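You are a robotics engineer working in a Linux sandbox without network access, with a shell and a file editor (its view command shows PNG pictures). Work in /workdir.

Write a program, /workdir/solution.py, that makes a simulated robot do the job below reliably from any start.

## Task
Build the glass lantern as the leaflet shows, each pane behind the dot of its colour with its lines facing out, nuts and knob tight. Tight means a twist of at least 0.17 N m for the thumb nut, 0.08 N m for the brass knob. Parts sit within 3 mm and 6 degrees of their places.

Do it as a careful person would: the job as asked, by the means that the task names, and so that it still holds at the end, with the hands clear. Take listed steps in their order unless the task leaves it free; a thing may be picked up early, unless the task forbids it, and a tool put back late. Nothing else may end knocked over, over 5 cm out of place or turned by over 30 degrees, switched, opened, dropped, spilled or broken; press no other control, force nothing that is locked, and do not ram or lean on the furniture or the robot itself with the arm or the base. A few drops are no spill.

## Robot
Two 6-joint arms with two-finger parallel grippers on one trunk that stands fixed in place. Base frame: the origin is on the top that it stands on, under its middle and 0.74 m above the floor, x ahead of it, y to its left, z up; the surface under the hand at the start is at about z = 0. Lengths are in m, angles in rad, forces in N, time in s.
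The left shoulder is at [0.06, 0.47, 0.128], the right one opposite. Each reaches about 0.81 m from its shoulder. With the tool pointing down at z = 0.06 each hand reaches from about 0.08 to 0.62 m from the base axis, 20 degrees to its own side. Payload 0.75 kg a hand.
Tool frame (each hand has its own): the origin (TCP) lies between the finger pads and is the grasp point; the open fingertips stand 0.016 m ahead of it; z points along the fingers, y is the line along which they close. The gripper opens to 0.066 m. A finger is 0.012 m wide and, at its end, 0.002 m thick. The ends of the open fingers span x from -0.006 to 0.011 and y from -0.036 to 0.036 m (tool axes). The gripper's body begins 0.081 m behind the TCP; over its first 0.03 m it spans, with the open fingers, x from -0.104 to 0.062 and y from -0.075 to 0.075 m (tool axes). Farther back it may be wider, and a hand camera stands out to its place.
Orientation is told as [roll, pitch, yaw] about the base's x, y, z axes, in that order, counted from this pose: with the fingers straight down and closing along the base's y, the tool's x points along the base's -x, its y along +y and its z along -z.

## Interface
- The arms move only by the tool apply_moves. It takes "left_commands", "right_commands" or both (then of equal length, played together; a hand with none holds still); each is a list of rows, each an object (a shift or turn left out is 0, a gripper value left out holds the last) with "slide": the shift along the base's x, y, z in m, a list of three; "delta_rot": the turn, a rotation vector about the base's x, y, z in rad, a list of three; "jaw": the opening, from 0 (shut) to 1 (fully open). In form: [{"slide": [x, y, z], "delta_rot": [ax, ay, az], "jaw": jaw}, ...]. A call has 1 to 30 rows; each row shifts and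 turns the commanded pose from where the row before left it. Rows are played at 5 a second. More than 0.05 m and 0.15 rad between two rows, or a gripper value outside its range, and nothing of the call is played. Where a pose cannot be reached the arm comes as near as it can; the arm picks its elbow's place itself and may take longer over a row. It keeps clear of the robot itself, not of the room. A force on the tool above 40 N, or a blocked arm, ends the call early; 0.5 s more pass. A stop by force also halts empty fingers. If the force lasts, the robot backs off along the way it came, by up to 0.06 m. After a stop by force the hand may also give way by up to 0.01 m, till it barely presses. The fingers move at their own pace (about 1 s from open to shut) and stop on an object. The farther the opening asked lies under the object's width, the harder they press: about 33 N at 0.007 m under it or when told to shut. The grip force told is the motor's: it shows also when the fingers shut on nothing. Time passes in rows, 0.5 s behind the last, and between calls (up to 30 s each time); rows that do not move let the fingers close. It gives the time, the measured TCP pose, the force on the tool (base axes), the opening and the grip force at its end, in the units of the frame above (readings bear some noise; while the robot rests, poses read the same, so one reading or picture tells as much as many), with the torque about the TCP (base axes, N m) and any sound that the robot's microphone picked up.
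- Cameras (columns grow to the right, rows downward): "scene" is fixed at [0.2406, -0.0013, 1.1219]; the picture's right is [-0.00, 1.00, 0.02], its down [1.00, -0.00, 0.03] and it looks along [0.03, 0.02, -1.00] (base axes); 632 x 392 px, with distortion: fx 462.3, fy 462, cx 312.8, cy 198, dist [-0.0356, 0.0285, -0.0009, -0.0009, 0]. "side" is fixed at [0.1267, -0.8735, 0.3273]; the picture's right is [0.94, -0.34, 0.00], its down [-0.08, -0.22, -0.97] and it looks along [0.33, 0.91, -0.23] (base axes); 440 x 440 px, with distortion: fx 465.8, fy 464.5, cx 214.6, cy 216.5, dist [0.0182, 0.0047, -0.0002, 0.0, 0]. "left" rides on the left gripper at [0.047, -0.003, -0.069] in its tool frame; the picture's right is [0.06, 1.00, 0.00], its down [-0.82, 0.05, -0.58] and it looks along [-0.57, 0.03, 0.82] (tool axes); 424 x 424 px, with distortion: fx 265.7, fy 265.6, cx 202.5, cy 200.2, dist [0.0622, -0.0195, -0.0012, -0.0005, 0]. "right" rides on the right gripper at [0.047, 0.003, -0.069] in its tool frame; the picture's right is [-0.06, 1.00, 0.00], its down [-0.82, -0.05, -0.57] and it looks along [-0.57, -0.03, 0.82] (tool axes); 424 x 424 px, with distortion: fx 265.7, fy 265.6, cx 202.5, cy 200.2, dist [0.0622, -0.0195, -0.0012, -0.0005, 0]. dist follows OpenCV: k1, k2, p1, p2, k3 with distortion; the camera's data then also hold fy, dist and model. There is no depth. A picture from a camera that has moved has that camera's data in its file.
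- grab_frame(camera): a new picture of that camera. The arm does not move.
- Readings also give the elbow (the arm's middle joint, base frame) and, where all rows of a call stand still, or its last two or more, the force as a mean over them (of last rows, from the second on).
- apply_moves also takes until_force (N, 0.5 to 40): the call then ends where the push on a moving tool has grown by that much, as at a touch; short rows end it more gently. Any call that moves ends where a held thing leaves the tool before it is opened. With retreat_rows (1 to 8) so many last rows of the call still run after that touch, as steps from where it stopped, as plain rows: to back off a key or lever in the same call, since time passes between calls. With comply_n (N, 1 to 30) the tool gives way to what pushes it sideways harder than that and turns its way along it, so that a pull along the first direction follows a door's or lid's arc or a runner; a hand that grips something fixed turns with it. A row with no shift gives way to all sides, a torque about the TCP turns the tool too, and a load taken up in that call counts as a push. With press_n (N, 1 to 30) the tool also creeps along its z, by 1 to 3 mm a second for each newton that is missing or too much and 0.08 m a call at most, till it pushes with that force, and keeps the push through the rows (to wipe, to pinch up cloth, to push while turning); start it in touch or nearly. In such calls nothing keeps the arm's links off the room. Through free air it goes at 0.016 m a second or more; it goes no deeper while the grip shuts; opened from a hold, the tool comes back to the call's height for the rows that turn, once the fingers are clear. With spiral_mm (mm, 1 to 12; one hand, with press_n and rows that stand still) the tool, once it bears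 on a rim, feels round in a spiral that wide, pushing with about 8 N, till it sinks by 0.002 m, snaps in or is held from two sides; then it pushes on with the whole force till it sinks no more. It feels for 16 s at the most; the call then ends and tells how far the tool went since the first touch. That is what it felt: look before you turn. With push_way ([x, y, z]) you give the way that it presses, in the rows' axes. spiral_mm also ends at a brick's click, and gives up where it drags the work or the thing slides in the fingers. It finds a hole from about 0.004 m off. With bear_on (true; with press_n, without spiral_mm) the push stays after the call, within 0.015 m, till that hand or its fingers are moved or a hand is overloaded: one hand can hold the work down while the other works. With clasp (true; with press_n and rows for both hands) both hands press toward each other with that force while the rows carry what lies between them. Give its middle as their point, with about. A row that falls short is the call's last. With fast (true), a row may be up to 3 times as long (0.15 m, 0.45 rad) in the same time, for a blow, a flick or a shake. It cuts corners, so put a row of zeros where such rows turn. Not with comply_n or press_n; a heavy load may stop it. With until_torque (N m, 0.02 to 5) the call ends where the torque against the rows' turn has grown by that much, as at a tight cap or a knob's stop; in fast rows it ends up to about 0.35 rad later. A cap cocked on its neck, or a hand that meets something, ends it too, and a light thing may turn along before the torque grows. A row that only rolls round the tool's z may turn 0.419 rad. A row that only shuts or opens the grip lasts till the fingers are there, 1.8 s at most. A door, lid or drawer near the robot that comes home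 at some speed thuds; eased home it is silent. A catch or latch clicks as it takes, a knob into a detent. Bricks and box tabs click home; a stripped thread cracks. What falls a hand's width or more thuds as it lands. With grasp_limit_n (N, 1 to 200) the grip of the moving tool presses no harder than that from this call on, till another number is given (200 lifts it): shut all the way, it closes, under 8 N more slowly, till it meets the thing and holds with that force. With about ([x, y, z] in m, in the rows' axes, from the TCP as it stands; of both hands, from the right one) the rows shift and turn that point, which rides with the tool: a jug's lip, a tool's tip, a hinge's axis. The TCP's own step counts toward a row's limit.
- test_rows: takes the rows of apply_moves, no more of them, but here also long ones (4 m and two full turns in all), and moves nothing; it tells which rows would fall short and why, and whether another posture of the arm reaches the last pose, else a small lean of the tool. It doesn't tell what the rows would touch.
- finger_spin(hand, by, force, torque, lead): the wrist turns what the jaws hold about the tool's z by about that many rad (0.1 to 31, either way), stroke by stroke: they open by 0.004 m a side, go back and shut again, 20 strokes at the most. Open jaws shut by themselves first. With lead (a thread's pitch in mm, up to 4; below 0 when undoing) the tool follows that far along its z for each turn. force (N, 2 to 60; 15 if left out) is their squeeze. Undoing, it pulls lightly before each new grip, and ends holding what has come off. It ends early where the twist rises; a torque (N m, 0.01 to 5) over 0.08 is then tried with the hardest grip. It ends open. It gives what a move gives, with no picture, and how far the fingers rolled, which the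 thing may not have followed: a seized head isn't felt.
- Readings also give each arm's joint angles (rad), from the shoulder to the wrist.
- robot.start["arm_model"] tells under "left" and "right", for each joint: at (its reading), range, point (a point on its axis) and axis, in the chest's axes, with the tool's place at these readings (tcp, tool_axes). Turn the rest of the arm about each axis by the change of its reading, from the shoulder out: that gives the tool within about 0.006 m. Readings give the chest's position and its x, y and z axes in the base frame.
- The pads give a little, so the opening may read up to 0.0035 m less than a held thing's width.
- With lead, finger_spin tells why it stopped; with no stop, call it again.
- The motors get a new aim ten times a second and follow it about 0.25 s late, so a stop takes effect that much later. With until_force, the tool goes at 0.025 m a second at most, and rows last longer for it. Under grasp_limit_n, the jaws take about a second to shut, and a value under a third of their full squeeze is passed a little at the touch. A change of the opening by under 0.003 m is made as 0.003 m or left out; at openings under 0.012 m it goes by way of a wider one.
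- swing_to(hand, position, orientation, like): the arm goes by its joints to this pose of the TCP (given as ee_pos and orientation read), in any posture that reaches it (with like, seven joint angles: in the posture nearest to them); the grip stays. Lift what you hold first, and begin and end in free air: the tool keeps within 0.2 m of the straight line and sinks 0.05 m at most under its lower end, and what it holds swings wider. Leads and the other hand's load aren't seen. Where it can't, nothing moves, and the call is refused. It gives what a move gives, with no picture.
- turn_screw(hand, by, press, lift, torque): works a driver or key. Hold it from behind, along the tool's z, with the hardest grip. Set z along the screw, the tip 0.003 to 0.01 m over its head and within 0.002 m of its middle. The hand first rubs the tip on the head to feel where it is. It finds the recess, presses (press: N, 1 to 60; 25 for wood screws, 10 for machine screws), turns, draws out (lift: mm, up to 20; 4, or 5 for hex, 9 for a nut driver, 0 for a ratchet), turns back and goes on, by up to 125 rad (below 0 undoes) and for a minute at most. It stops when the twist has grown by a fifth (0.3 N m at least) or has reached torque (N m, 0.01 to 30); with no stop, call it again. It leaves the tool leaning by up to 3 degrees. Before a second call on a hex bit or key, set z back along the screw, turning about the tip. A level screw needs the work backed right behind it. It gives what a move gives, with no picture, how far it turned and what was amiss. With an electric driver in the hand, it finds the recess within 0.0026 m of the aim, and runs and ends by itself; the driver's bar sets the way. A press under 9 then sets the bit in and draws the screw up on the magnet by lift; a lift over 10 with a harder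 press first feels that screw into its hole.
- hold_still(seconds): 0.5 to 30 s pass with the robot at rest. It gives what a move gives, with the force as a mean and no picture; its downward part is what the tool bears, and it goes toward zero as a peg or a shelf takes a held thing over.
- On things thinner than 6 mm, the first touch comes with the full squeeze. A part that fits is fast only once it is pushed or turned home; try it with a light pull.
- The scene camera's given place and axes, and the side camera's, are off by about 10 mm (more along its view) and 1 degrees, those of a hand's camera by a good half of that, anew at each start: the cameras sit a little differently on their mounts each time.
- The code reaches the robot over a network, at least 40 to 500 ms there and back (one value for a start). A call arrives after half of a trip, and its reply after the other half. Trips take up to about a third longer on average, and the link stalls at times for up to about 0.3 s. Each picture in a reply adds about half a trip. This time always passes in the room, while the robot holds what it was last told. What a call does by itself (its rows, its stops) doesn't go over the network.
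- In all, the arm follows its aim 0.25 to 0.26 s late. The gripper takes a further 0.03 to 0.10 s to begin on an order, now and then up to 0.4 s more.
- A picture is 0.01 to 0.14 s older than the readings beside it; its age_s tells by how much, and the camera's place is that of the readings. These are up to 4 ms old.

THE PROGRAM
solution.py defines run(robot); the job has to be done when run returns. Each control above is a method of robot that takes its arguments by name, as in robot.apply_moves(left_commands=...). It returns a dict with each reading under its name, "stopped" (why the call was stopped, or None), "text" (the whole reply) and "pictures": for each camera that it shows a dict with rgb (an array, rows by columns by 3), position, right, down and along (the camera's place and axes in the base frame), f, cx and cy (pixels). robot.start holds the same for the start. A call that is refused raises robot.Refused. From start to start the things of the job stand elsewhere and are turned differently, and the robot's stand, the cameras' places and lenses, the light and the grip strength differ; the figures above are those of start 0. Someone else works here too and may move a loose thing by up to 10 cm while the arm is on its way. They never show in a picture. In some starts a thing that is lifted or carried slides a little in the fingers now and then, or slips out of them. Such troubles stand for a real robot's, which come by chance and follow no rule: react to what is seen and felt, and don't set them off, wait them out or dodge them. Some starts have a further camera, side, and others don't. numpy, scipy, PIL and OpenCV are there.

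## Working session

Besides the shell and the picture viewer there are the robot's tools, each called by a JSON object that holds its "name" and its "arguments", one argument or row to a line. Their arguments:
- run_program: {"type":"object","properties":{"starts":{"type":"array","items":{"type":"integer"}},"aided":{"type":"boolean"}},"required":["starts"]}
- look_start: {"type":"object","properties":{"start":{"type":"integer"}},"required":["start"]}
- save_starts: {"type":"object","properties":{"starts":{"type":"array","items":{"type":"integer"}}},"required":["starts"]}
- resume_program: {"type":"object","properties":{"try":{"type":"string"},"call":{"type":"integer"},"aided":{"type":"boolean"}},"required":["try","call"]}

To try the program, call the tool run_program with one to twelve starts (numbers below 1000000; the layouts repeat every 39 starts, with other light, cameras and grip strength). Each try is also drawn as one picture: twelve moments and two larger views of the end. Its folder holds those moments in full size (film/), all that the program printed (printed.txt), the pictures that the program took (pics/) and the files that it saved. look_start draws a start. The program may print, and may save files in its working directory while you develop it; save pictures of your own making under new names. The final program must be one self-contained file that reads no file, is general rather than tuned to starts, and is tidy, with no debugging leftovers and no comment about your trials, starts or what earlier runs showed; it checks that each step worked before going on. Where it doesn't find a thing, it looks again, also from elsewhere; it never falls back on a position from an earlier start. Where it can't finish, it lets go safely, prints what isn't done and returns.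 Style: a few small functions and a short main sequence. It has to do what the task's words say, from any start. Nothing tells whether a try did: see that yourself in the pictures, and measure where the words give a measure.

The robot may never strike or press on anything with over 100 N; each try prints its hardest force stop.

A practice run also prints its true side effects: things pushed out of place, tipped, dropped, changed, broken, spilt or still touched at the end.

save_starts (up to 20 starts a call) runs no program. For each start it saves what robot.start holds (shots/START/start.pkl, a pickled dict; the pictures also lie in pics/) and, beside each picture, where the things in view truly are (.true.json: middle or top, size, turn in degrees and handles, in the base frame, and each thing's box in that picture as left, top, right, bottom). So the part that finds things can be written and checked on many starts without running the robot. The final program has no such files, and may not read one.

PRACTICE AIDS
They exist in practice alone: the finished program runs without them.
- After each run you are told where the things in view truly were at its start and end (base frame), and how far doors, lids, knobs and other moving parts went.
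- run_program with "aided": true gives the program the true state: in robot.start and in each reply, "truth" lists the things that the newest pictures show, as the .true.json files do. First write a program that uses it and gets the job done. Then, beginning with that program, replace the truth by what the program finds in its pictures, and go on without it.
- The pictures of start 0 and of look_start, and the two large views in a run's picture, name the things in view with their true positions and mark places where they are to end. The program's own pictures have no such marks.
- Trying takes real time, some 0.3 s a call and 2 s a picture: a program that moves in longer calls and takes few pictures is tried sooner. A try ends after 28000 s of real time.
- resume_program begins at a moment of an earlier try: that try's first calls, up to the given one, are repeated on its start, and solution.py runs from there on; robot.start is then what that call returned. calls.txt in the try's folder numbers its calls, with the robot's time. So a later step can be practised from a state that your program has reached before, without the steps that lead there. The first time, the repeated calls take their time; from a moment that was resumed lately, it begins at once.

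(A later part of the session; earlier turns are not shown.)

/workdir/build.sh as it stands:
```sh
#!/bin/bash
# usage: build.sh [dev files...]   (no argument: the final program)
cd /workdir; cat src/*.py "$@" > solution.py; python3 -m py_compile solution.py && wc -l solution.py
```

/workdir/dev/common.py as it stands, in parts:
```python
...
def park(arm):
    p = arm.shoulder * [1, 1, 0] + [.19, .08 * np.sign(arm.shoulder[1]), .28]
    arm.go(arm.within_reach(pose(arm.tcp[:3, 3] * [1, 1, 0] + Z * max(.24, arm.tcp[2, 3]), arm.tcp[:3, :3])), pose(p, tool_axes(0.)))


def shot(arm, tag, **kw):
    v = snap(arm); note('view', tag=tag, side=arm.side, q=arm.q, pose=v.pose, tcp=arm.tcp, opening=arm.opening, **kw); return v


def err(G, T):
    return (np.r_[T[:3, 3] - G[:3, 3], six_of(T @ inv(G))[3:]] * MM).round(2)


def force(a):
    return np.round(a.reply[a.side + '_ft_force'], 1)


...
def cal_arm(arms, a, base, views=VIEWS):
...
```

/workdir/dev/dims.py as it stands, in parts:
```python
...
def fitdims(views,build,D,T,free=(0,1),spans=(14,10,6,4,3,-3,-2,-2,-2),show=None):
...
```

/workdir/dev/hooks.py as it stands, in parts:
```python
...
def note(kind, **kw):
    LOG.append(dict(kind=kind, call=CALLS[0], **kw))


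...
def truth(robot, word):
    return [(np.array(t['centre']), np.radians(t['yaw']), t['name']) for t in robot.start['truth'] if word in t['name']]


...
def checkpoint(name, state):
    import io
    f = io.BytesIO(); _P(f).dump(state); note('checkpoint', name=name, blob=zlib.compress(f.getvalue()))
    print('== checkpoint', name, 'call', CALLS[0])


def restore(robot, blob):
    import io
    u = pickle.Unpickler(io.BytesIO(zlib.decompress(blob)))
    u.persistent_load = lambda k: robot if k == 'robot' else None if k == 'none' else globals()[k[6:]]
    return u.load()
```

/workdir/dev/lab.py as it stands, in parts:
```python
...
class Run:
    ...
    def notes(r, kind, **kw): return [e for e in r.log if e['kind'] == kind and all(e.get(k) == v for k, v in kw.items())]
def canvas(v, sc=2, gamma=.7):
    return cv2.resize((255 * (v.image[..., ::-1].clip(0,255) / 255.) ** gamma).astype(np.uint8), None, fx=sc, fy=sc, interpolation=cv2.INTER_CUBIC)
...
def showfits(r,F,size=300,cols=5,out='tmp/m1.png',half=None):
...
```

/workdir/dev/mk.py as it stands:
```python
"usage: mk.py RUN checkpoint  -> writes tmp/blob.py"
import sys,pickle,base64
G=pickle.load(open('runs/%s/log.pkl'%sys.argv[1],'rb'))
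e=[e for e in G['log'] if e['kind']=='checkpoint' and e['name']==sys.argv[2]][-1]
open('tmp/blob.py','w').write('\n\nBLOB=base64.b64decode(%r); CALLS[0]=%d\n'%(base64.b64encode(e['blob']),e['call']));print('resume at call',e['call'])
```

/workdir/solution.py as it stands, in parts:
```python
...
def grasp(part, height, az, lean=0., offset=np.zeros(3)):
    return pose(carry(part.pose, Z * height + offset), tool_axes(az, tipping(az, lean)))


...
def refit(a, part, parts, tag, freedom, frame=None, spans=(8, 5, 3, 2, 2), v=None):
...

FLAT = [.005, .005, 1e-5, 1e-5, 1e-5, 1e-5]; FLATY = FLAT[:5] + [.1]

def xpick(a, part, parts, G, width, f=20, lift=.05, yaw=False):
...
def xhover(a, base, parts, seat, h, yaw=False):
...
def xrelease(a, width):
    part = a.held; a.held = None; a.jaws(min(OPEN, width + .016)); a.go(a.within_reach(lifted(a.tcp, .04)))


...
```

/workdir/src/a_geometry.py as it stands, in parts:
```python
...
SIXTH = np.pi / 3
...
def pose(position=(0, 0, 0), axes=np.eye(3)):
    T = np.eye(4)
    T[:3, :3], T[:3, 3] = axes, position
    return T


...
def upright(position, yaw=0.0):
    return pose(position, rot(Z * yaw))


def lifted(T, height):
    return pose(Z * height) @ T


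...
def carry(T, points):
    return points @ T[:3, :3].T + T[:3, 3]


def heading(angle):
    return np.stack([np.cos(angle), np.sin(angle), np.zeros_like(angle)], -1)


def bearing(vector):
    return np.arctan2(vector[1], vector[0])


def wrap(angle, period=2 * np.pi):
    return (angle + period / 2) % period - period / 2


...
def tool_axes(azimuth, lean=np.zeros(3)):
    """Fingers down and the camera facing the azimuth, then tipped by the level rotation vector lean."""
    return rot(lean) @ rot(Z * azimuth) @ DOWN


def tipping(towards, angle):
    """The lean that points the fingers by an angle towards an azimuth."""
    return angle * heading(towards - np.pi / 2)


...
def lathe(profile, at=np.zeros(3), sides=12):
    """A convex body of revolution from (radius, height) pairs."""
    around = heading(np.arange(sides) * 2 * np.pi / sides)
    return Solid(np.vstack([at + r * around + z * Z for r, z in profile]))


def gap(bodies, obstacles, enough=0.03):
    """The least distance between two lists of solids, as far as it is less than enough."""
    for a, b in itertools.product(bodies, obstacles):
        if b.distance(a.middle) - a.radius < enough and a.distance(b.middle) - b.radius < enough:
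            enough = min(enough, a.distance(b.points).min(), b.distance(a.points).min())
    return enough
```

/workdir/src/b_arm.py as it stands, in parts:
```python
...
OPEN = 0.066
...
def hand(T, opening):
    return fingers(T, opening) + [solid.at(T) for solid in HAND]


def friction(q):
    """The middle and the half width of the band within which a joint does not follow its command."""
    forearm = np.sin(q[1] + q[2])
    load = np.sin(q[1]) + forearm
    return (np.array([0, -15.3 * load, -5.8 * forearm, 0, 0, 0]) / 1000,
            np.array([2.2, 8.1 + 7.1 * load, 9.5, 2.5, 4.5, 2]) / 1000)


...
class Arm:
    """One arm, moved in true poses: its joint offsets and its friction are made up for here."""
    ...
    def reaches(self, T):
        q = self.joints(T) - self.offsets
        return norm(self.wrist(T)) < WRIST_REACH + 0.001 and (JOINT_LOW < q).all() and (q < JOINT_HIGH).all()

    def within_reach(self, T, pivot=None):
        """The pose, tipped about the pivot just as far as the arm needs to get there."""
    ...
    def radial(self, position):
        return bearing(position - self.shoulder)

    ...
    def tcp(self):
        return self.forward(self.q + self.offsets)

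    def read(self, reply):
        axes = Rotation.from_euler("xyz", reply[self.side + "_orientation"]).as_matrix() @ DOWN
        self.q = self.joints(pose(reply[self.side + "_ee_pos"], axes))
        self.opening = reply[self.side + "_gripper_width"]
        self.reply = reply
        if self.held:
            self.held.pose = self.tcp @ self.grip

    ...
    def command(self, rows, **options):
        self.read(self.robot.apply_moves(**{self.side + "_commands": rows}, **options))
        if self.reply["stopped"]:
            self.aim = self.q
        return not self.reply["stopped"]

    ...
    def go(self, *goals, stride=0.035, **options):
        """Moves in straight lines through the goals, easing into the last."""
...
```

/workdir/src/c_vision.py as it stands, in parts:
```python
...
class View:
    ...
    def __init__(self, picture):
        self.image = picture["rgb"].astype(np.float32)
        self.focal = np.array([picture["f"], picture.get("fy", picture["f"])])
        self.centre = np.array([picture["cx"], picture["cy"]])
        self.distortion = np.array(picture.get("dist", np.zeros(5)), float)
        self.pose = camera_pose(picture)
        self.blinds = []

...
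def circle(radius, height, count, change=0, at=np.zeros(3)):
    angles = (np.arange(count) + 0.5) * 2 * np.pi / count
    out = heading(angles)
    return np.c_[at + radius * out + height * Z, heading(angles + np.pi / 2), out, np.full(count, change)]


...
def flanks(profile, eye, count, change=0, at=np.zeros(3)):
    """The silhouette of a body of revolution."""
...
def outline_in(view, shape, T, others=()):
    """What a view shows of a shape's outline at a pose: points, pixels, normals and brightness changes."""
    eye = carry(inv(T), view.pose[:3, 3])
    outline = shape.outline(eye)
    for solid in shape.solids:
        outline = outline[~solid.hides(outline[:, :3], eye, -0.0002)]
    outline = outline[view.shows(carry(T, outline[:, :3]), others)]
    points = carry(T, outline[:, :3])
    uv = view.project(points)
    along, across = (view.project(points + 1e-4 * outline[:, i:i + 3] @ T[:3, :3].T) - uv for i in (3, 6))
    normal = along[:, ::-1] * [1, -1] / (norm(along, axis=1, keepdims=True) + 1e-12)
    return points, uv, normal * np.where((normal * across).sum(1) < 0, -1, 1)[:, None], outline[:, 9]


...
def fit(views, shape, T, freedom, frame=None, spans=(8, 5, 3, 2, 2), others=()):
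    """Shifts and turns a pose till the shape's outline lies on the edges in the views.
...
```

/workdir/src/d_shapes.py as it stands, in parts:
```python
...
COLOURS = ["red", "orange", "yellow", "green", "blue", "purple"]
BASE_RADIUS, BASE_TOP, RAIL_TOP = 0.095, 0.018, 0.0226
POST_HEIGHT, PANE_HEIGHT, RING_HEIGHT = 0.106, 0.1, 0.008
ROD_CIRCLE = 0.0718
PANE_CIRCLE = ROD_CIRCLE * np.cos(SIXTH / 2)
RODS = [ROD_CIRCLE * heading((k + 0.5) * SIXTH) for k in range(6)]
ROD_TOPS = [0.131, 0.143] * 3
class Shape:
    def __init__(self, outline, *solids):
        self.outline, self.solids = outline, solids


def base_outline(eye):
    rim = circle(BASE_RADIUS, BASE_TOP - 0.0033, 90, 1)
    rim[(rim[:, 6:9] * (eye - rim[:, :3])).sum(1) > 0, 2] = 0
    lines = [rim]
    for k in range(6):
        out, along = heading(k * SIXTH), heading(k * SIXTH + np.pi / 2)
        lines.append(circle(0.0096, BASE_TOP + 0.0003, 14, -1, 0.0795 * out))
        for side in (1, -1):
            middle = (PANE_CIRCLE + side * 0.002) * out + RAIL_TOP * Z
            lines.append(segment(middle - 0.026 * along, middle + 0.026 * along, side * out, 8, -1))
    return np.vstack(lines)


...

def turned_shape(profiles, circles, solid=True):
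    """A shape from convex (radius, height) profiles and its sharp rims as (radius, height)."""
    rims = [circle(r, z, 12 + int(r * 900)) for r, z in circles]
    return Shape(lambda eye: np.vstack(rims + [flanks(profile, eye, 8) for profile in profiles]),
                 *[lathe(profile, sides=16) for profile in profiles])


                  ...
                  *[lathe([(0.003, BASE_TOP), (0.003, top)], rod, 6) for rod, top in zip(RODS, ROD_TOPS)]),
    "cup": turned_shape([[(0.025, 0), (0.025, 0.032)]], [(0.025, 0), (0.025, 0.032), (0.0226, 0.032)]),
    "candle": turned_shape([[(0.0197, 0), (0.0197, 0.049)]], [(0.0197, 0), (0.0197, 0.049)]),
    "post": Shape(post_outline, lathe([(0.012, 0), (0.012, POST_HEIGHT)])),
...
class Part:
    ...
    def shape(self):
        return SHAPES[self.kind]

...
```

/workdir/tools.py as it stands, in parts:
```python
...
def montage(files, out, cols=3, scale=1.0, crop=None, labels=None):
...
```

View /workdir/tmp/m1.png

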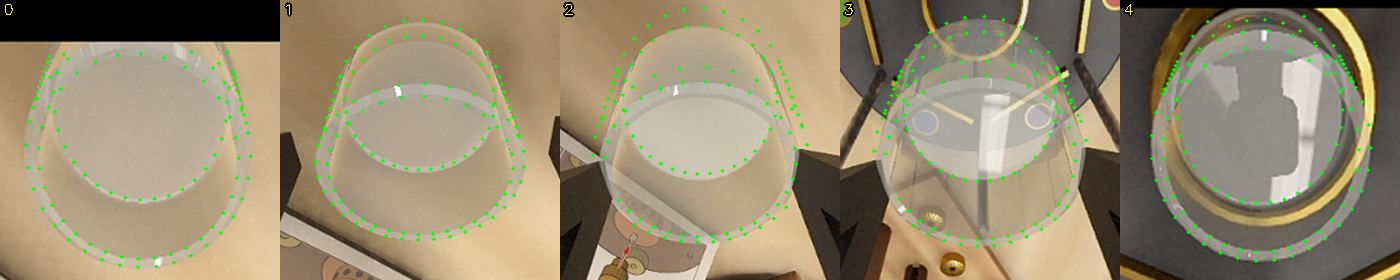

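```bash
cd /workdir; cat dev/bundle.py; cat > dev/x6.py <<'EOF'


def main(robot):
    arms = L, R = Arm(robot, 'left'), Arm(robot, 'right')
    for a in arms: park(a)
    c, yaw, _ = truth(robot, 'base')[0]
    base = Part('base', upright(c * [1, 1, 0], yaw - np.pi / 2)); B0 = base.pose
    for a in arms:
        cal_arm(arms, a, base)
        t = base.pose[:3, 3]; r = a.radial(t)
        for z, back, az, lean in ((.4, .1, 0, .2), (.33, .05, 3, .3), (.17, -.03, 0, .1), (.1, 0, 0, 0), (.1, 0, 2.1, 0), (.08, 0, -2.1, 0), (.1, .03, 0, .3), (.17, .0, 3, 0), (.17, .0, 1.5, 0), (.17, .0, -1.5, 0)):
            az = r + az; az += wrap(bearing(base.pose[:3, 0]) + np.pi / 2 - az, SIXTH) if z < .15 else 0
            G = a.within_reach(pose(t + Z * z - back * heading(r), tool_axes(az, tipping(r, lean))))
            if not a.reaches(G) or gap(hand(G, OPEN), base.solids) < .006: print('skip', z); continue
            up = lambda T: a.within_reach(lifted(T, max(0, .18 - T[2, 3])))
            a.go(up(a.tcp), up(G), G); v = shot(a, 'base')
            T, share, H = fit([v], base.shape, base.pose, [.005] * 3 + [.01] * 3); print(z, '%.2f' % share, err(base.pose, T))
        a.go(up(a.tcp)); park(a)
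    note('cal', cal=[(a.offsets, a.mount, a.bracket) for a in arms], base=base.pose)
EOF
./build.sh dev/hooks.py dev/common.py dev/x6.py
```

```text
from dev.lab import *
import dev.dims as dm
r=Run('010_start0');cal=r.notes('cal')[0]
class R: start=r.start
arms={h:Arm(R,h) for h in('left','right')}
for a,c in zip(arms.values(),cal['cal']):a.offsets,a.mount,a.bracket=c
def base(d,eye):
    h=d['h'];rim=circle(d['R'],d['zr'],90,1);near=(rim[:,6:9]*np.array([*eye[:2],0])).sum(1)>.096;low=circle(d['R0'],0,90,1);L=[rim[~near],low[near]]
    for k in range(6):
        o,t=heading(k*SIXTH),heading(k*SIXTH+np.pi/2);L.append(circle(d['dr'],h,14,-1,d['dc']*o))
        for q in(1,-1):
            facing=q*(eye@o-.062)>0
            m=(d['rail']+q*d['rw'])*o+d['rz']*Z;L.append(segment(m-.026*t,m+.026*t,q*o,8,-1))
    return np.vstack(L),[]
def rods(d,eye):
    L=[]
    for k in range(6):
        at=d['rod']*heading((k+.5)*SIXTH);top=d['zl'] if k%2 else d['zs']
        L+=[flanks([(d['rr'],.09),(d['rr'],top-.002)],eye,10,0,at),circle(d['rr']-.001,top,10,0,at)]
    return np.vstack(L),[]
D=dict(h=.0185,zr=.015,R=.096,R0=.096,dr=.0095,dc=.08,rail=.0624,rw=.0018,rz=.0228,rod=.072,rr=.003,zl=.1415,zs=.131)
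OBJ=dict(post=(dm.post,dict(r=.012,top=.12,hole=.0033,g=.006,w=.0035),upright([.328,.2899,0],np.radians(-171.7)),[.319,.288]),
 ring=(dm.ring,dict(r=.088,top=.024,hole=.0035,c=.072,ri=.0267),upright([.5663,.3701,0],np.radians(158.7)),[.558,.368]),
 votive=(dm.candle,dict(r=.02,h=.048),upright([.4027,-.3951,0]),[.399,-.393]),
 pane=(dm.pane,dict(w=.029,t=.0029,top=.112),upright([.2661,-.3099,0],np.radians(-166.2)),[.263,-.309]),
 base=(base,D,cal['base'],[.256,-.02]))
names=list(OBJ);keys=list(D)
x=np.zeros(24+3*5+len(keys));sig=np.r_[np.tile([.03]*6+[.005]*3+[.01]*3,2),[.02,.02,.05]*5,[.002]*len(keys)]
E=[e for e in r.notes('view') if e['tag'] in OBJ or e['tag'].startswith('rod')]
VS=[dm.V(e) for e in E]
for e,v in zip(E,VS):a=arms[e['side']];e['q']=a.joints(camera_pose(r.picture(e['call']))@inv(a.bracket))
def objpose(x,n):
    i=24+3*names.index(n);return pose([x[i],x[i+1],0])@OBJ[n][2]@upright([0,0,0],x[i+2])
def model(x,e,v,eye=None):
    a=arms[e['side']];y=x[:12] if e['side']=='left' else x[12:24];v.pose=a.forward(e['q']+a.offsets+y[:6])@a.mount@motion(y[6:])
    n=e['tag'] if e['tag'] in OBJ else 'base';P=objpose(x,n);eye=carry(inv(P),v.pose[:3,3]) if eye is None else eye
    if n=='base':
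        d={k:D[k]+x[39+i] for i,k in enumerate(keys)};o,so=base(d,eye)
        if e['tag']!='base':o=np.vstack([o,rods(d,eye)[0]])
    else:o,so=OBJ[n][0](OBJ[n][1],eye)
    return o,so,P,eye
for span in (4,3,2,2,2):
    rows=[]
    for e,v in zip(E,VS):
        o,so,P,eye=model(x,e,v);tcp=v.pose@inv(arms[e['side']].mount);v.blinds=[(q,tcp@T,.002) for q,T in hand_solids(.066)[:2]];k=v.shows(carry(P,o[:,:3]))
        for q in so:k&=~q.hides(o[:,:3],eye,-.0002)
        p=carry(P,o[k,:3]);uv=v.project(p);al,ac=(v.project(p+1e-4*o[k,i:i+3]@P[:3,:3].T)-uv for i in(3,6))
        n=al[:,::-1]*[1,-1]/norm(al,axis=1,keepdims=True);n*=np.where((n*ac).sum(1)<0,-1,1)[:,None]
        off,cl=nearest_edges(v,uv,n,o[k,9],span);J=[]
        for d in np.eye(len(x))*1e-6:
            o2,_,P2,_=model(x+d,e,v,eye);J.append(((v.project(carry(P2,o2[k,:3]))-uv)*n).sum(1)/1e-6)
        rows.append(np.c_[np.array(J).T,off,cl])
    rows=np.vstack(rows);J,off,cl=rows[:,:-2],rows[:,-2],rows[:,-1];dx=0*x
    Hp=np.diag(sig**-2);gp=-x/sig**2
    for n in names:
        i=24+3*names.index(n)
        for j in(0,1):w=1/.0002**2;Hp[i+j,i+j]+=w;gp[i+j]+=w*(OBJ[n][3][j]+(.0007 if n=='post' and j==0 else 0)-objpose(x,n)[j,3])
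    for _ in range(4):
        w=.5*cl/(1+(3*(off-J@dx)/span)**2)**2;H=J.T@(J*w[:,None])+Hp;dx=np.linalg.solve(H,J.T@(w*off)+gp)
    x+=dx;sd=np.sqrt(np.diag(inv(H)))
    print('res %.3f'%np.median(np.abs(off-J@dx)),{k:float(round((D[k]+x[39+i])*1e3,2)) for i,k in enumerate(keys)})
print((sd[39:]*1e3).round(2));print((x[:24]*1e3).round(1));print([(objpose(x,n)[:2,3]*1e3).round(1) for n in names])
704 solution.py
```

{"name": "run_program", "arguments": {
  "starts": [7,42],
  "aided": true
}}

```text
start 7: the program ran to its end; ended at 176 s after 60 calls; force stops 0; side effects: none; picture: runs/016_start7/film.png
truly, at the start (base frame, m): slate lantern base middle [0.198, -0.024, 0.072], turned -84.0 degrees; grooved post middle [0.219, 0.276, 0.067], turned 29.0 degrees; grooved post middle [0.25, 0.219, 0.067], turned 29.0 degrees; grooved post middle [0.281, 0.162, 0.067], turned 29.0 degrees; grooved post middle [0.272, 0.305, 0.067], turned 29.0 degrees; grooved post middle [0.303, 0.248, 0.067], turned 29.0 degrees; grooved post middle [0.334, 0.191, 0.067], turned 29.0 degrees; red pane middle [0.211, -0.326, 0.062], turned -166.0 degrees; orange pane middle [0.181, -0.21, 0.062], turned -166.0 degrees; yellow pane middle [0.23, -0.404, 0.062], turned -166.0 degrees; green pane middle [0.191, -0.248, 0.062], turned -166.0 degrees; blue pane middle [0.221, -0.365, 0.062], turned -166.0 degrees; purple pane middle [0.201, -0.287, 0.062], turned -166.0 degrees; glass candle cup middle [0.432, 0.037, 0.016], turned 122.0 degrees; votive candle middle [0.599, -0.449, 0.025], turned -63.0 degrees; top ring middle [0.558, 0.256, 0.02], turned -96.0 degrees
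truly, at the end (base frame, m): slate lantern base middle [0.198, -0.024, 0.072], turned -84.0 degrees; grooved post middle [0.219, 0.276, 0.067], turned 29.0 degrees; grooved post middle [0.25, 0.219, 0.067], turned 29.0 degrees; grooved post middle [0.281, 0.162, 0.067], turned 29.0 degrees; grooved post middle [0.272, 0.305, 0.067], turned 29.0 degrees; grooved post middle [0.303, 0.248, 0.067], turned 29.0 degrees; grooved post middle [0.334, 0.191, 0.067], turned 29.0 degrees; red pane middle [0.211, -0.326, 0.062], turned -166.0 degrees; orange pane middle [0.181, -0.21, 0.062], turned -166.0 degrees; yellow pane middle [0.23, -0.404, 0.062], turned -166.0 degrees; green pane middle [0.191, -0.248, 0.062], turned -166.0 degrees; blue pane middle [0.221, -0.365, 0.062], turned -166.0 degrees; purple pane middle [0.201, -0.287, 0.062], turned -166.0 degrees; glass candle cup middle [0.432, 0.037, 0.016], turned 122.0 degrees; votive candle middle [0.599, -0.449, 0.025], turned -63.0 degrees; top ring middle [0.558, 0.256, 0.02], turned -96.0 degrees
left 0.99/22.3 0.96/1.3 0.98/9.6 1.00/0.4 1.00/0.8 0.98/0.2 0.94/0.3 1.00/0.7
0.4 0.99 [ 0.13 -0.92  0.88 -0.01 -0.   -0.02]
skip 0.33
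0.17 1.00 [ 0.36 -0.97  0.09 -0.36 -0.08 -0.11]
skip 0.1
skip 0.1
skip 0.08
skip 0.1
skip 0.17
0.17 1.00 [ 0.44 -0.23 -0.13  0.09 -0.16 -0.03]
0.17 1.00 [-0.09 -0.58 -0.38 -0.04  0.12 -0.02]
right 0.93/19.5 0.85/2.3 1.00/7.5 0.95/0.4 0.99/0.5 0.99/0.6 0.99/1.1 0.89/1.0
0.4 1.00 [ 0.93  0.9   0.76  0.04  0.07 -0.03]
0.33 1.00 [-0.56  0.46  0.24 -0.07 -0.03 -0.03]
0.17 1.00 [ 1.43  0.05 -0.16  0.39  0.11  0.11]
skip 0.1
skip 0.1
skip 0.08
skip 0.1
0.17 0.99 [-0.9   0.68 -0.21 -0.29  0.38  0.05]
0.17 1.00 [ 0.23  1.27 -0.32  0.18  0.53  0.03]
0.17 0.99 [-0.44 -0.44 -0.45 -0.13 -0.04  0.04]

start 42: the program ran to its end; ended at 138 s after 55 calls; force stops 0; side effects: none; picture: runs/016_start42/film.png
truly, at the start (base frame, m): slate lantern base middle [0.281, -0.025, 0.072], turned 87.0 degrees; grooved post middle [0.213, 0.29, 0.067], turned 33.0 degrees; grooved post middle [0.248, 0.236, 0.067], turned 33.0 degrees; grooved post middle [0.284, 0.182, 0.067], turned 33.0 degrees; grooved post middle [0.263, 0.323, 0.067], turned 33.0 degrees; grooved post middle [0.298, 0.269, 0.067], turned 33.0 degrees; grooved post middle [0.334, 0.215, 0.067], turned 33.0 degrees; red pane middle [0.226, -0.356, 0.062], turned -158.0 degrees; orange pane middle [0.182, -0.245, 0.062], turned -158.0 degrees; yellow pane middle [0.256, -0.431, 0.062], turned -158.0 degrees; green pane middle [0.197, -0.282, 0.062], turned -158.0 degrees; blue pane middle [0.241, -0.394, 0.062], turned -158.0 degrees; purple pane middle [0.211, -0.319, 0.062], turned -158.0 degrees; glass candle cup middle [0.452, -0.45, 0.016], turned 168.0 degrees; votive candle middle [0.391, -0.205, 0.025], turned -147.0 degrees; top ring middle [0.58, 0.27, 0.02], turned -108.0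 degrees
truly, at the end (base frame, m): slate lantern base middle [0.281, -0.025, 0.072], turned 87.0 degrees; grooved post middle [0.213, 0.29, 0.067], turned 33.0 degrees; grooved post middle [0.248, 0.236, 0.067], turned 33.0 degrees; grooved post middle [0.284, 0.182, 0.067], turned 33.0 degrees; grooved post middle [0.263, 0.323, 0.067], turned 33.0 degrees; grooved post middle [0.298, 0.269, 0.067], turned 33.0 degrees; grooved post middle [0.334, 0.215, 0.067], turned 33.0 degrees; red pane middle [0.226, -0.356, 0.062], turned -158.0 degrees; orange pane middle [0.182, -0.245, 0.062], turned -158.0 degrees; yellow pane middle [0.256, -0.431, 0.062], turned -158.0 degrees; green pane middle [0.197, -0.282, 0.062], turned -158.0 degrees; blue pane middle [0.241, -0.394, 0.062], turned -158.0 degrees; purple pane middle [0.211, -0.319, 0.062], turned -158.0 degrees; glass candle cup middle [0.452, -0.45, 0.016], turned 168.0 degrees; votive candle middle [0.391, -0.205, 0.025], turned -147.0 degrees; top ring middle [0.58, 0.27, 0.02], turned -108.0 degrees
left 0.98/17.5 0.95/3.4 0.98/5.7 1.00/0.4 0.99/0.7 1.00/0.8 0.92/1.0 0.98/1.3
0.4 1.00 [ 2.82  0.92  1.13 -0.25 -0.09 -0.02]
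skip 0.33
0.17 1.00 [ 1.8   0.    0.31 -0.23 -0.11 -0.11]
skip 0.1
skip 0.1
skip 0.08
skip 0.1
skip 0.17
0.17 1.00 [ 0.49  0.94  0.07  0.04  0.19 -0.21]
0.17 0.97 [ 0.4  -0.83  0.33 -0.1   0.21 -0.27]
right 0.96/9.9 0.84/1.2 1.00/15.5 0.97/0.6 0.99/0.6 1.00/0.7 0.97/1.2 0.91/0.7
0.4 1.00 [ 0.75  0.91  0.98 -0.08 -0.1  -0.  ]
skip 0.33
0.17 1.00 [ 0.4   0.56 -0.41  0.34 -0.21  0.08]
skip 0.1
skip 0.1
skip 0.08
skip 0.1
skip 0.17
0.17 1.00 [ 0.08  0.04 -0.29  0.12  0.06 -0.  ]
0.17 1.00 [ 0.11 -0.02 -0.38 -0.21 -0.15 -0.03]
```

```bash
cd /workdir; sed -i 's/^ROD_CIRCLE = 0.0718/ROD_CIRCLE = 0.072/; s/0.0795 \* out/0.08 * out/; s/BASE_RADIUS, BASE_TOP, RAIL_TOP = 0.095,/BASE_RADIUS, BASE_TOP, RAIL_TOP = 0.0954,/' src/d_shapes.py; cat > tmp/a.py <<'EOF'
from dev.lab import *
import dev.dims as d
def cup(d,eye):
    body=[(d['r0'],0),(d['r'],d['h'])];b=circle(d['r0'],0,32)
    return np.vstack([b[(b[:,6:9]*eye).sum(1)>0.02],circle(d['r'],d['h'],32),circle(d['ri'],d['h'],32),circle(d['rf'],d['f'],32),flanks(body,eye,8)]),[]
r=Run('015_start7');F=r.notes('fit')
vs=[Vw(r,f['view']) for f in F[:2]]
D=dict(r=.0245,r0=.0245,h=.032,ri=.022,rf=.022,f=.003)
d.fitdims(vs,cup,D,pose([.4456,.0354,-.0035]),(0,1,2),spans=(6,4,3,-3,-3,-2,-2),show=(.016,.04))
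d.fitdims(vs[1:],cup,D,pose([.4456,.0354,-.0035]),(0,1,2),spans=(6,4,3,-3,-3,-2,-2),show=(.016,.04))
v,T=d.get('cup');d.fitdims(v,cup,D,upright([.4195,-.18,0]),(0,1,2),spans=(3,2,2,-2,-2),show=(.016,.04))
v,T=d.get('votive');d.fitdims(v,d.candle,dict(r=.019,h=.046),upright([.4027,-.3951,0]),(0,1,2),spans=(5,3,-3,-2,-2),show=(.025,.04))
montage(d.IMS,'tmp/m1.png',5)
EOF
./py tmp/a.py
```

```text
{'r': 25.46, 'r0': 24.55, 'h': 33.68, 'ri': 22.3, 'rf': 22.38, 'f': 6.16} [446.2  36.1  -6.7  -0.   -0.   -0. ] res 0.24
{'r': 24.57, 'r0': 23.6, 'h': 32.65, 'ri': 21.52, 'rf': 21.55, 'f': 6.12} [444.8  34.5  -3.5  -0.   -0.   -0. ] res 0.14
{'r': 24.98, 'r0': 24.23, 'h': 31.49, 'ri': 21.86, 'rf': 22.16, 'f': 4.52} [ 420.2 -179.1   -1.2   -0.    -0.     0. ] res 0.29
{'r': 20.02, 'h': 48.51} [ 402.7 -395.1   -0.8   -0.    -0.     0. ] res 0.24
```

View /workdir/tmp/m1.png

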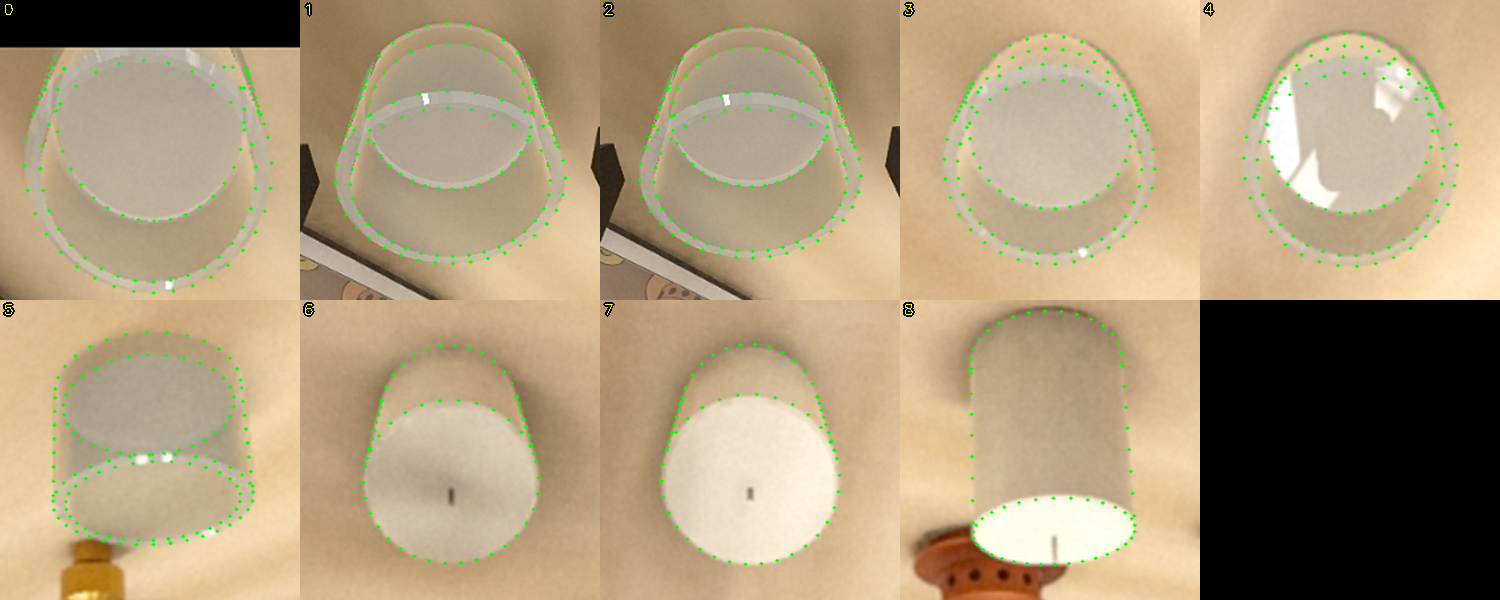

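```bash
cd /workdir; python3 - <<'EOF'
s=open('src/d_shapes.py').read()
s=s.replace('def turned_shape(profiles, circles, solid=True):','''def cup_outline(eye):
    foot = circle(0.0242, 0, 36)
    return np.vstack([foot[foot[:, 6:9] @ eye > 0.025], circle(0.025, 0.032, 36), circle(0.0219, 0.032, 36),
                      circle(0.022, 0.0055, 36), flanks([(0.0242, 0), (0.025, 0.032)], eye, 8)])


def turned_shape(profiles, circles):''')
s=s.replace('''turned_shape([[(0.025, 0), (0.025, 0.032)]], [(0.025, 0), (0.025, 0.032), (0.0226, 0.032)]),''','''Shape(cup_outline, lathe([(0.0242, 0), (0.025, 0.032)], sides=16), clear=True),''')
s=s.replace('''    def __init__(self, outline, *solids):
        self.outline, self.solids = outline, solids''','''    def __init__(self, outline, *solids, clear=False):
        self.outline, self.solids, self.clear = outline, solids, clear''')
s=s.replace('(0.0197, 0), (0.0197, 0.049)','(0.02, 0), (0.02, 0.0485)')
open('src/d_shapes.py','w').write(s)
s=open('src/c_vision.py').read()
s=s.replace("    for solid in shape.solids:\n","    for solid in () if shape.clear else shape.solids:\n")
open('src/c_vision.py','w').write(s)
s=open('dev/x5.py').read()
a=s.index('def main(robot)')
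s=s[:a].replace("FLAT = [.005, .005, 1e-5,","FLAT = [.005, .005, .003,")
open('dev/xlib.py','w').write(s)
EOF
cat > dev/x5.py <<'EOF'


def main(robot):
    arms, parts = restore(robot, BLOB); L, R = arms; base = parts[0]; posts = [p for p in parts if p.kind == 'post']
    a = L
    ks = sorted(range(6), key=lambda k: norm(carry(base.pose, RODS[k]) - a.shoulder))
    for k, post, mode in zip(ks, posts[::-1], ('press', 'spiral', 'plain', 'plain', 'plain')):
        seat = upright(RODS[k] + Z * BASE_TOP, (k + 3.5) * SIXTH); S = base.pose @ seat; print('post', k, mode, norm((S[:3, 3] - a.shoulder)[:2]))
        turn = wrap(bearing(S[:3, 0]) - bearing(post.pose[:3, 0])); r0, r1 = a.radial(post.pose[:3, 3]), a.radial(S[:3, 3])
        h = ROD_TOPS[k] - BASE_TOP
        for lean in np.arange(0, .7, .05):
            az = r0 - wrap(r0 + turn - r1) / (2 if lean == 0 else 1); G = grasp(post, .1, az, lean)
            if a.reaches(lifted(S, h + .012) @ inv(post.pose) @ G) and a.reaches(G): break
        else: print('no grasp'); continue
        print('  lean', lean, 'az', az - r0)
        xpick(a, post, parts, G, .024, f=200, lift=.13, yaw=True)
        goal = xhover(a, base, parts, seat, h + .012, True)
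        off = pose([.002, .001, 0]) if mode == 'spiral' else pose()
        a.go(off @ goal(h + .003)); shot(a, 'tip'); print('  tip', err(goal(h + .003), a.tcp), force(a))
        if mode == 'plain': a.go(goal(h - .012), stride=.003, learn=0)
        else:
            a.command([{}] * 15, press_n=5, push_way=[0, 0, -1], **(dict(spiral_mm=4) if mode == 'spiral' else {})); print(a.reply['text'].split('chest axes')[1][60:], a.reply['stopped'])
            a.aim = a.q + friction(a.q)[0]
        shot(a, 'in'); print('  in', err(goal(h), a.tcp), force(a))
        if a.tcp[2, 3] > goal(h)[2, 3] - .004:
            print('  not in'); a.command([{}] * 15, press_n=5, push_way=[0, 0, -1], spiral_mm=4); print(a.reply['text'].split('chest axes')[1][60:], a.reply['stopped'])
            a.aim = a.q + friction(a.q)[0]; shot(a, 'in'); print('  in', err(goal(h), a.tcp), force(a))
            if a.tcp[2, 3] > goal(h)[2, 3] - .002: return
        a.go(goal(.05), stride=.01, learn=0); print('  half', err(goal(.05), a.tcp), force(a))
        a.go(goal(.0), stride=.01, learn=0); print('  down', err(goal(0), a.tcp), force(a)); shot(a, 'down'); xrelease(a, .024)
        refit(a, post, parts, 'after', FLATY); print('  placed', err(base.pose @ seat, post.pose))
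        checkpoint('post%d' % k, (arms, parts))
    park(a)
EOF
./py dev/mk.py 015_start7 cal; ./build.sh dev/hooks.py dev/common.py dev/xlib.py tmp/blob.py dev/x5.py
```

```text
resume at call 36
775 solution.py
```

{"name": "resume_program", "arguments": {
  "try": "015_start7",
  "call": 36
}}

```text
start 7: the program ran to its end; ended at 181 s after 36 calls; force stops 1, the hardest at 46 N; side effects: lantern post is still touched; picture: runs/017_start7/film.png
truly, at the start (base frame, m): slate lantern base middle [0.198, -0.024, 0.072], turned -84.0 degrees; grooved post middle [0.219, 0.276, 0.067], turned 29.0 degrees; grooved post middle [0.25, 0.219, 0.067], turned 29.0 degrees; grooved post middle [0.281, 0.162, 0.067], turned 29.0 degrees; grooved post middle [0.272, 0.305, 0.067], turned 29.0 degrees; grooved post middle [0.303, 0.248, 0.067], turned 29.0 degrees; grooved post middle [0.334, 0.191, 0.067], turned 29.0 degrees; red pane middle [0.211, -0.326, 0.062], turned -166.0 degrees; orange pane middle [0.181, -0.21, 0.062], turned -166.0 degrees; yellow pane middle [0.23, -0.404, 0.062], turned -166.0 degrees; green pane middle [0.191, -0.248, 0.062], turned -166.0 degrees; blue pane middle [0.221, -0.365, 0.062], turned -166.0 degrees; purple pane middle [0.201, -0.287, 0.062], turned -166.0 degrees; glass candle cup middle [0.432, 0.037, 0.016], turned 122.0 degrees; votive candle middle [0.599, -0.449, 0.025], turned -63.0 degrees; top ring middle [0.558, 0.256, 0.02], turned -96.0 degrees
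truly, at the end (base frame, m): slate lantern base middle [0.198, -0.024, 0.072], turned -84.0 degrees; grooved post middle [0.219, 0.276, 0.067], turned 29.0 degrees; grooved post middle [0.25, 0.219, 0.067], turned 29.0 degrees; grooved post middle [0.281, 0.162, 0.067], turned 29.0 degrees; grooved post middle [0.271, 0.305, 0.067], turned 29.0 degrees; grooved post middle [0.135, 0.001, 0.196], turned 150.0 degrees; grooved post middle [0.19, 0.047, 0.073], turned 96.0 degrees; red pane middle [0.211, -0.326, 0.062], turned -166.0 degrees; orange pane middle [0.181, -0.21, 0.062], turned -166.0 degrees; yellow pane middle [0.23, -0.404, 0.062], turned -166.0 degrees; green pane middle [0.191, -0.248, 0.062], turned -166.0 degrees; blue pane middle [0.221, -0.365, 0.062], turned -166.0 degrees; purple pane middle [0.201, -0.287, 0.062], turned -166.0 degrees; glass candle cup middle [0.432, 0.037, 0.016], turned 122.0 degrees; votive candle middle [0.599, -0.449, 0.025], turned -63.0 degrees; top ring middle [0.558, 0.256, 0.02], turned -96.0 degrees
 26.3
  fit held post 0.98 [ 1.89 -0.99 -0.04 -0.79 -0.23  0.14]
  fit over base 0.99 [ 0.63  0.03 -0.    0.   -0.   -0.01]
  fit held2 post 0.96 [-0.05 -1.06  0.04  0.17  0.16 -0.09]
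  hover [-1.78 -0.65 -5.07  0.54  0.79 -0.13]
  tip [ 0.15 -0.5   0.65  0.38  0.34 -0.1 ] [  7.  -20.5   7.6]
 None
  in [ -0.83   0.88 -41.85   0.21   0.31   0.29] [  6.1 -17.7   5.3]
  half [-0.37  1.66  2.25 -0.32 -0.19  0.13] [ 2.7 -7.7  3.5]
  down [-0.21  1.41  8.56 -1.09 -0.35  0.31] [ 0.6 -3.2  6.5]
  fit after post 0.57 [-0.6  -0.6  -6.65  0.01 -0.03 -1.5 ]
  placed [-0.21 -1.09  1.92 -1.08 -0.36 -1.19]
== checkpoint post4 call 56
post 5 spiral 0.4738964370898369
  lean 0.0 az -1.443189129682822
  fit hover post 0.92 [-1.2  -0.84 -3.58  0.    0.   -0.27]
  fit around post 0.89 [0.35 0.4  0.5  0.   0.   0.14]
  at grasp [ 0.97 -0.31  3.92 -0.37  0.89  0.04]
  at grasp [-0.08  0.7   3.26 -0.36  0.79  0.09]
  shut 0.022 26.4
  fit held post 0.89 [ 0.87 -0.79  0.29  0.09  0.64 -1.08]
  fit over base 1.00 [-0.14 -0.66 -0.   -0.    0.    0.05]
  fit held2 post 0.93 [-0.63 -1.57  0.38 -0.05  0.26  0.16]
  hover [ 1.25 -3.35  1.39 -0.59 -1.2   0.43]
  tip [ 0.59 -2.13 -0.84 -0.4  -1.05  0.02] [  2.4 -24.4   9. ]
  [69] STOP apply_moves stopped in row 15 (left hand): it sank and bears again, or is held from two sides; the commanded pose is now the measured one
d in row 15 (left hand): it sank and bears again, or is held from two sides; the commanded pose is now the measured one stopped in row 15 (left hand): it sank and bears again, or is held from two sides; the commanded pose is now the measured one
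  in [ -1.26  -2.78 -11.    -3.09  -1.35   0.35] [-1.2 13.  -8. ]
  half [ 0.58 -3.46  8.45 -1.93 -0.36  0.14] [ 0.8 -6.2 19.2]
  [72] STOP apply_moves stopped in row 5 (left hand): the force on the tool passed its limit at 46 N (the readings are from after the stop); the commanded pose is now the measured one
Traceback (most recent call last):
  File "solution.py", line 689, in run
    try: main(robot)
         ~~~~^^^^^^^
  File "solution.py", line 772, in main
    a.go(goal(.0), stride=.01, learn=0); print('  down', err(goal(0), a.tcp), force(a)); shot(a, 'down'); xrelease(a, .024)
    ~~~~^^^^^^^^^^^^^^^^^^^^^^^^^^^^^^^
  File "solution.py", line 285, in go
    raise Trouble(self.reply["stopped"])
<run_path>.Trouble: stopped in row 5 (left hand): the force on the tool passed its limit at 46 N (the readings are from after the stop); the commanded pose is now the measured one
```

```bash
cd /workdir; head -12 runs/017_start7/printed.txt; cat > tmp/a.py <<'EOF'
from dev.lab import *
r=Run('017_start7');F=r.notes('fit');showfits(r,[f for f in F if f['what']=='post'][:8],330,4,'tmp/m2.png')
E=[e for e in r.notes('view') if e['tag'] in('over','tip','in','down')]
montage([canvas(Vw(r,e),.8) for e in E],'tmp/m1.png',4,labels=[e['tag'] for e in E])
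print(r.replies[69][2]['text'][-700:]);print([k for k in r.replies[69][2]])
EOF
./py tmp/a.py
```

```text
post 4 press 0.446640099958025
  lean 0.0 az -0.8204466069930554
  fit hover post 0.98 [-0.44 -0.51 -3.37  0.   -0.   -0.09]
  fit around post 0.99 [ 0.03  0.03  0.31  0.   -0.   -0.08]
  at grasp [ 1.06 -1.17 -1.49  0.15 -0.03  0.39]
  at grasp [-0.87  0.83 -1.76  0.23  0.22 -0.15]
  shut 0.0224 26.3
  fit held post 0.98 [ 1.89 -0.99 -0.04 -0.79 -0.23  0.14]
  fit over base 0.99 [ 0.63  0.03 -0.    0.   -0.   -0.01]
  fit held2 post 0.96 [-0.05 -1.06  0.04  0.17  0.16 -0.09]
  hover [-1.78 -0.65 -5.07  0.54  0.79 -0.13]
  tip [ 0.15 -0.5   0.65  0.38  0.34 -0.1 ] [  7.  -20.5   7.6]
, -0.5511, 0.2836]
right_orientation: [-0.014, 0.053, -0.053]
right_ft_force: [-0.2, -0.3, 0.3]
right_mean force: [-0.45, 0.31, -0.01]
right_wrist_torque: [0.03, -0.01, 0.0]
right_gripper_width: 0.066
right_finger_force: 0.1
right_joint angles: [-0.386, -0.476, 0.0, 1.841, -0.031, 1.82, -0.342]
right_elbow: [-0.018, -0.4378, 0.4221]
left joints allow a turn about the tool's z of: [4.538, -1.571]
the left tool went since the first touch: [-0.0013, -0.0022, -0.0072]
chest position: [0.0001, -0.0001, 0.1281]
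chest axes: [[1.0, 0.0, 0.0], [0.0, 1.0, 0.0], [0.0, 0.0, 1.0]]
stopped in row 15 (left hand): it sank and bears again, or is held from two sides; the commanded pose is now the measured one
['stopped', 'text', 'time', 'left_ee_pos', 'left_orientation', 'left_ft_force', 'left_mean force', 'left_wrist_torque', 'left_gripper_width', 'left_finger_force', 'left_joint angles', 'left_elbow', 'right_ee_pos', 'right_orientation', 'right_ft_force', 'right_mean force', 'right_wrist_torque', 'right_gripper_width', 'right_finger_force', 'right_joint angles', 'right_elbow', "left joints allow a turn about the tool's z of", 'the left tool went since the first touch', 'chest position', 'chest axes', 'stopped in row 15 (left hand)', 'pictures']
```

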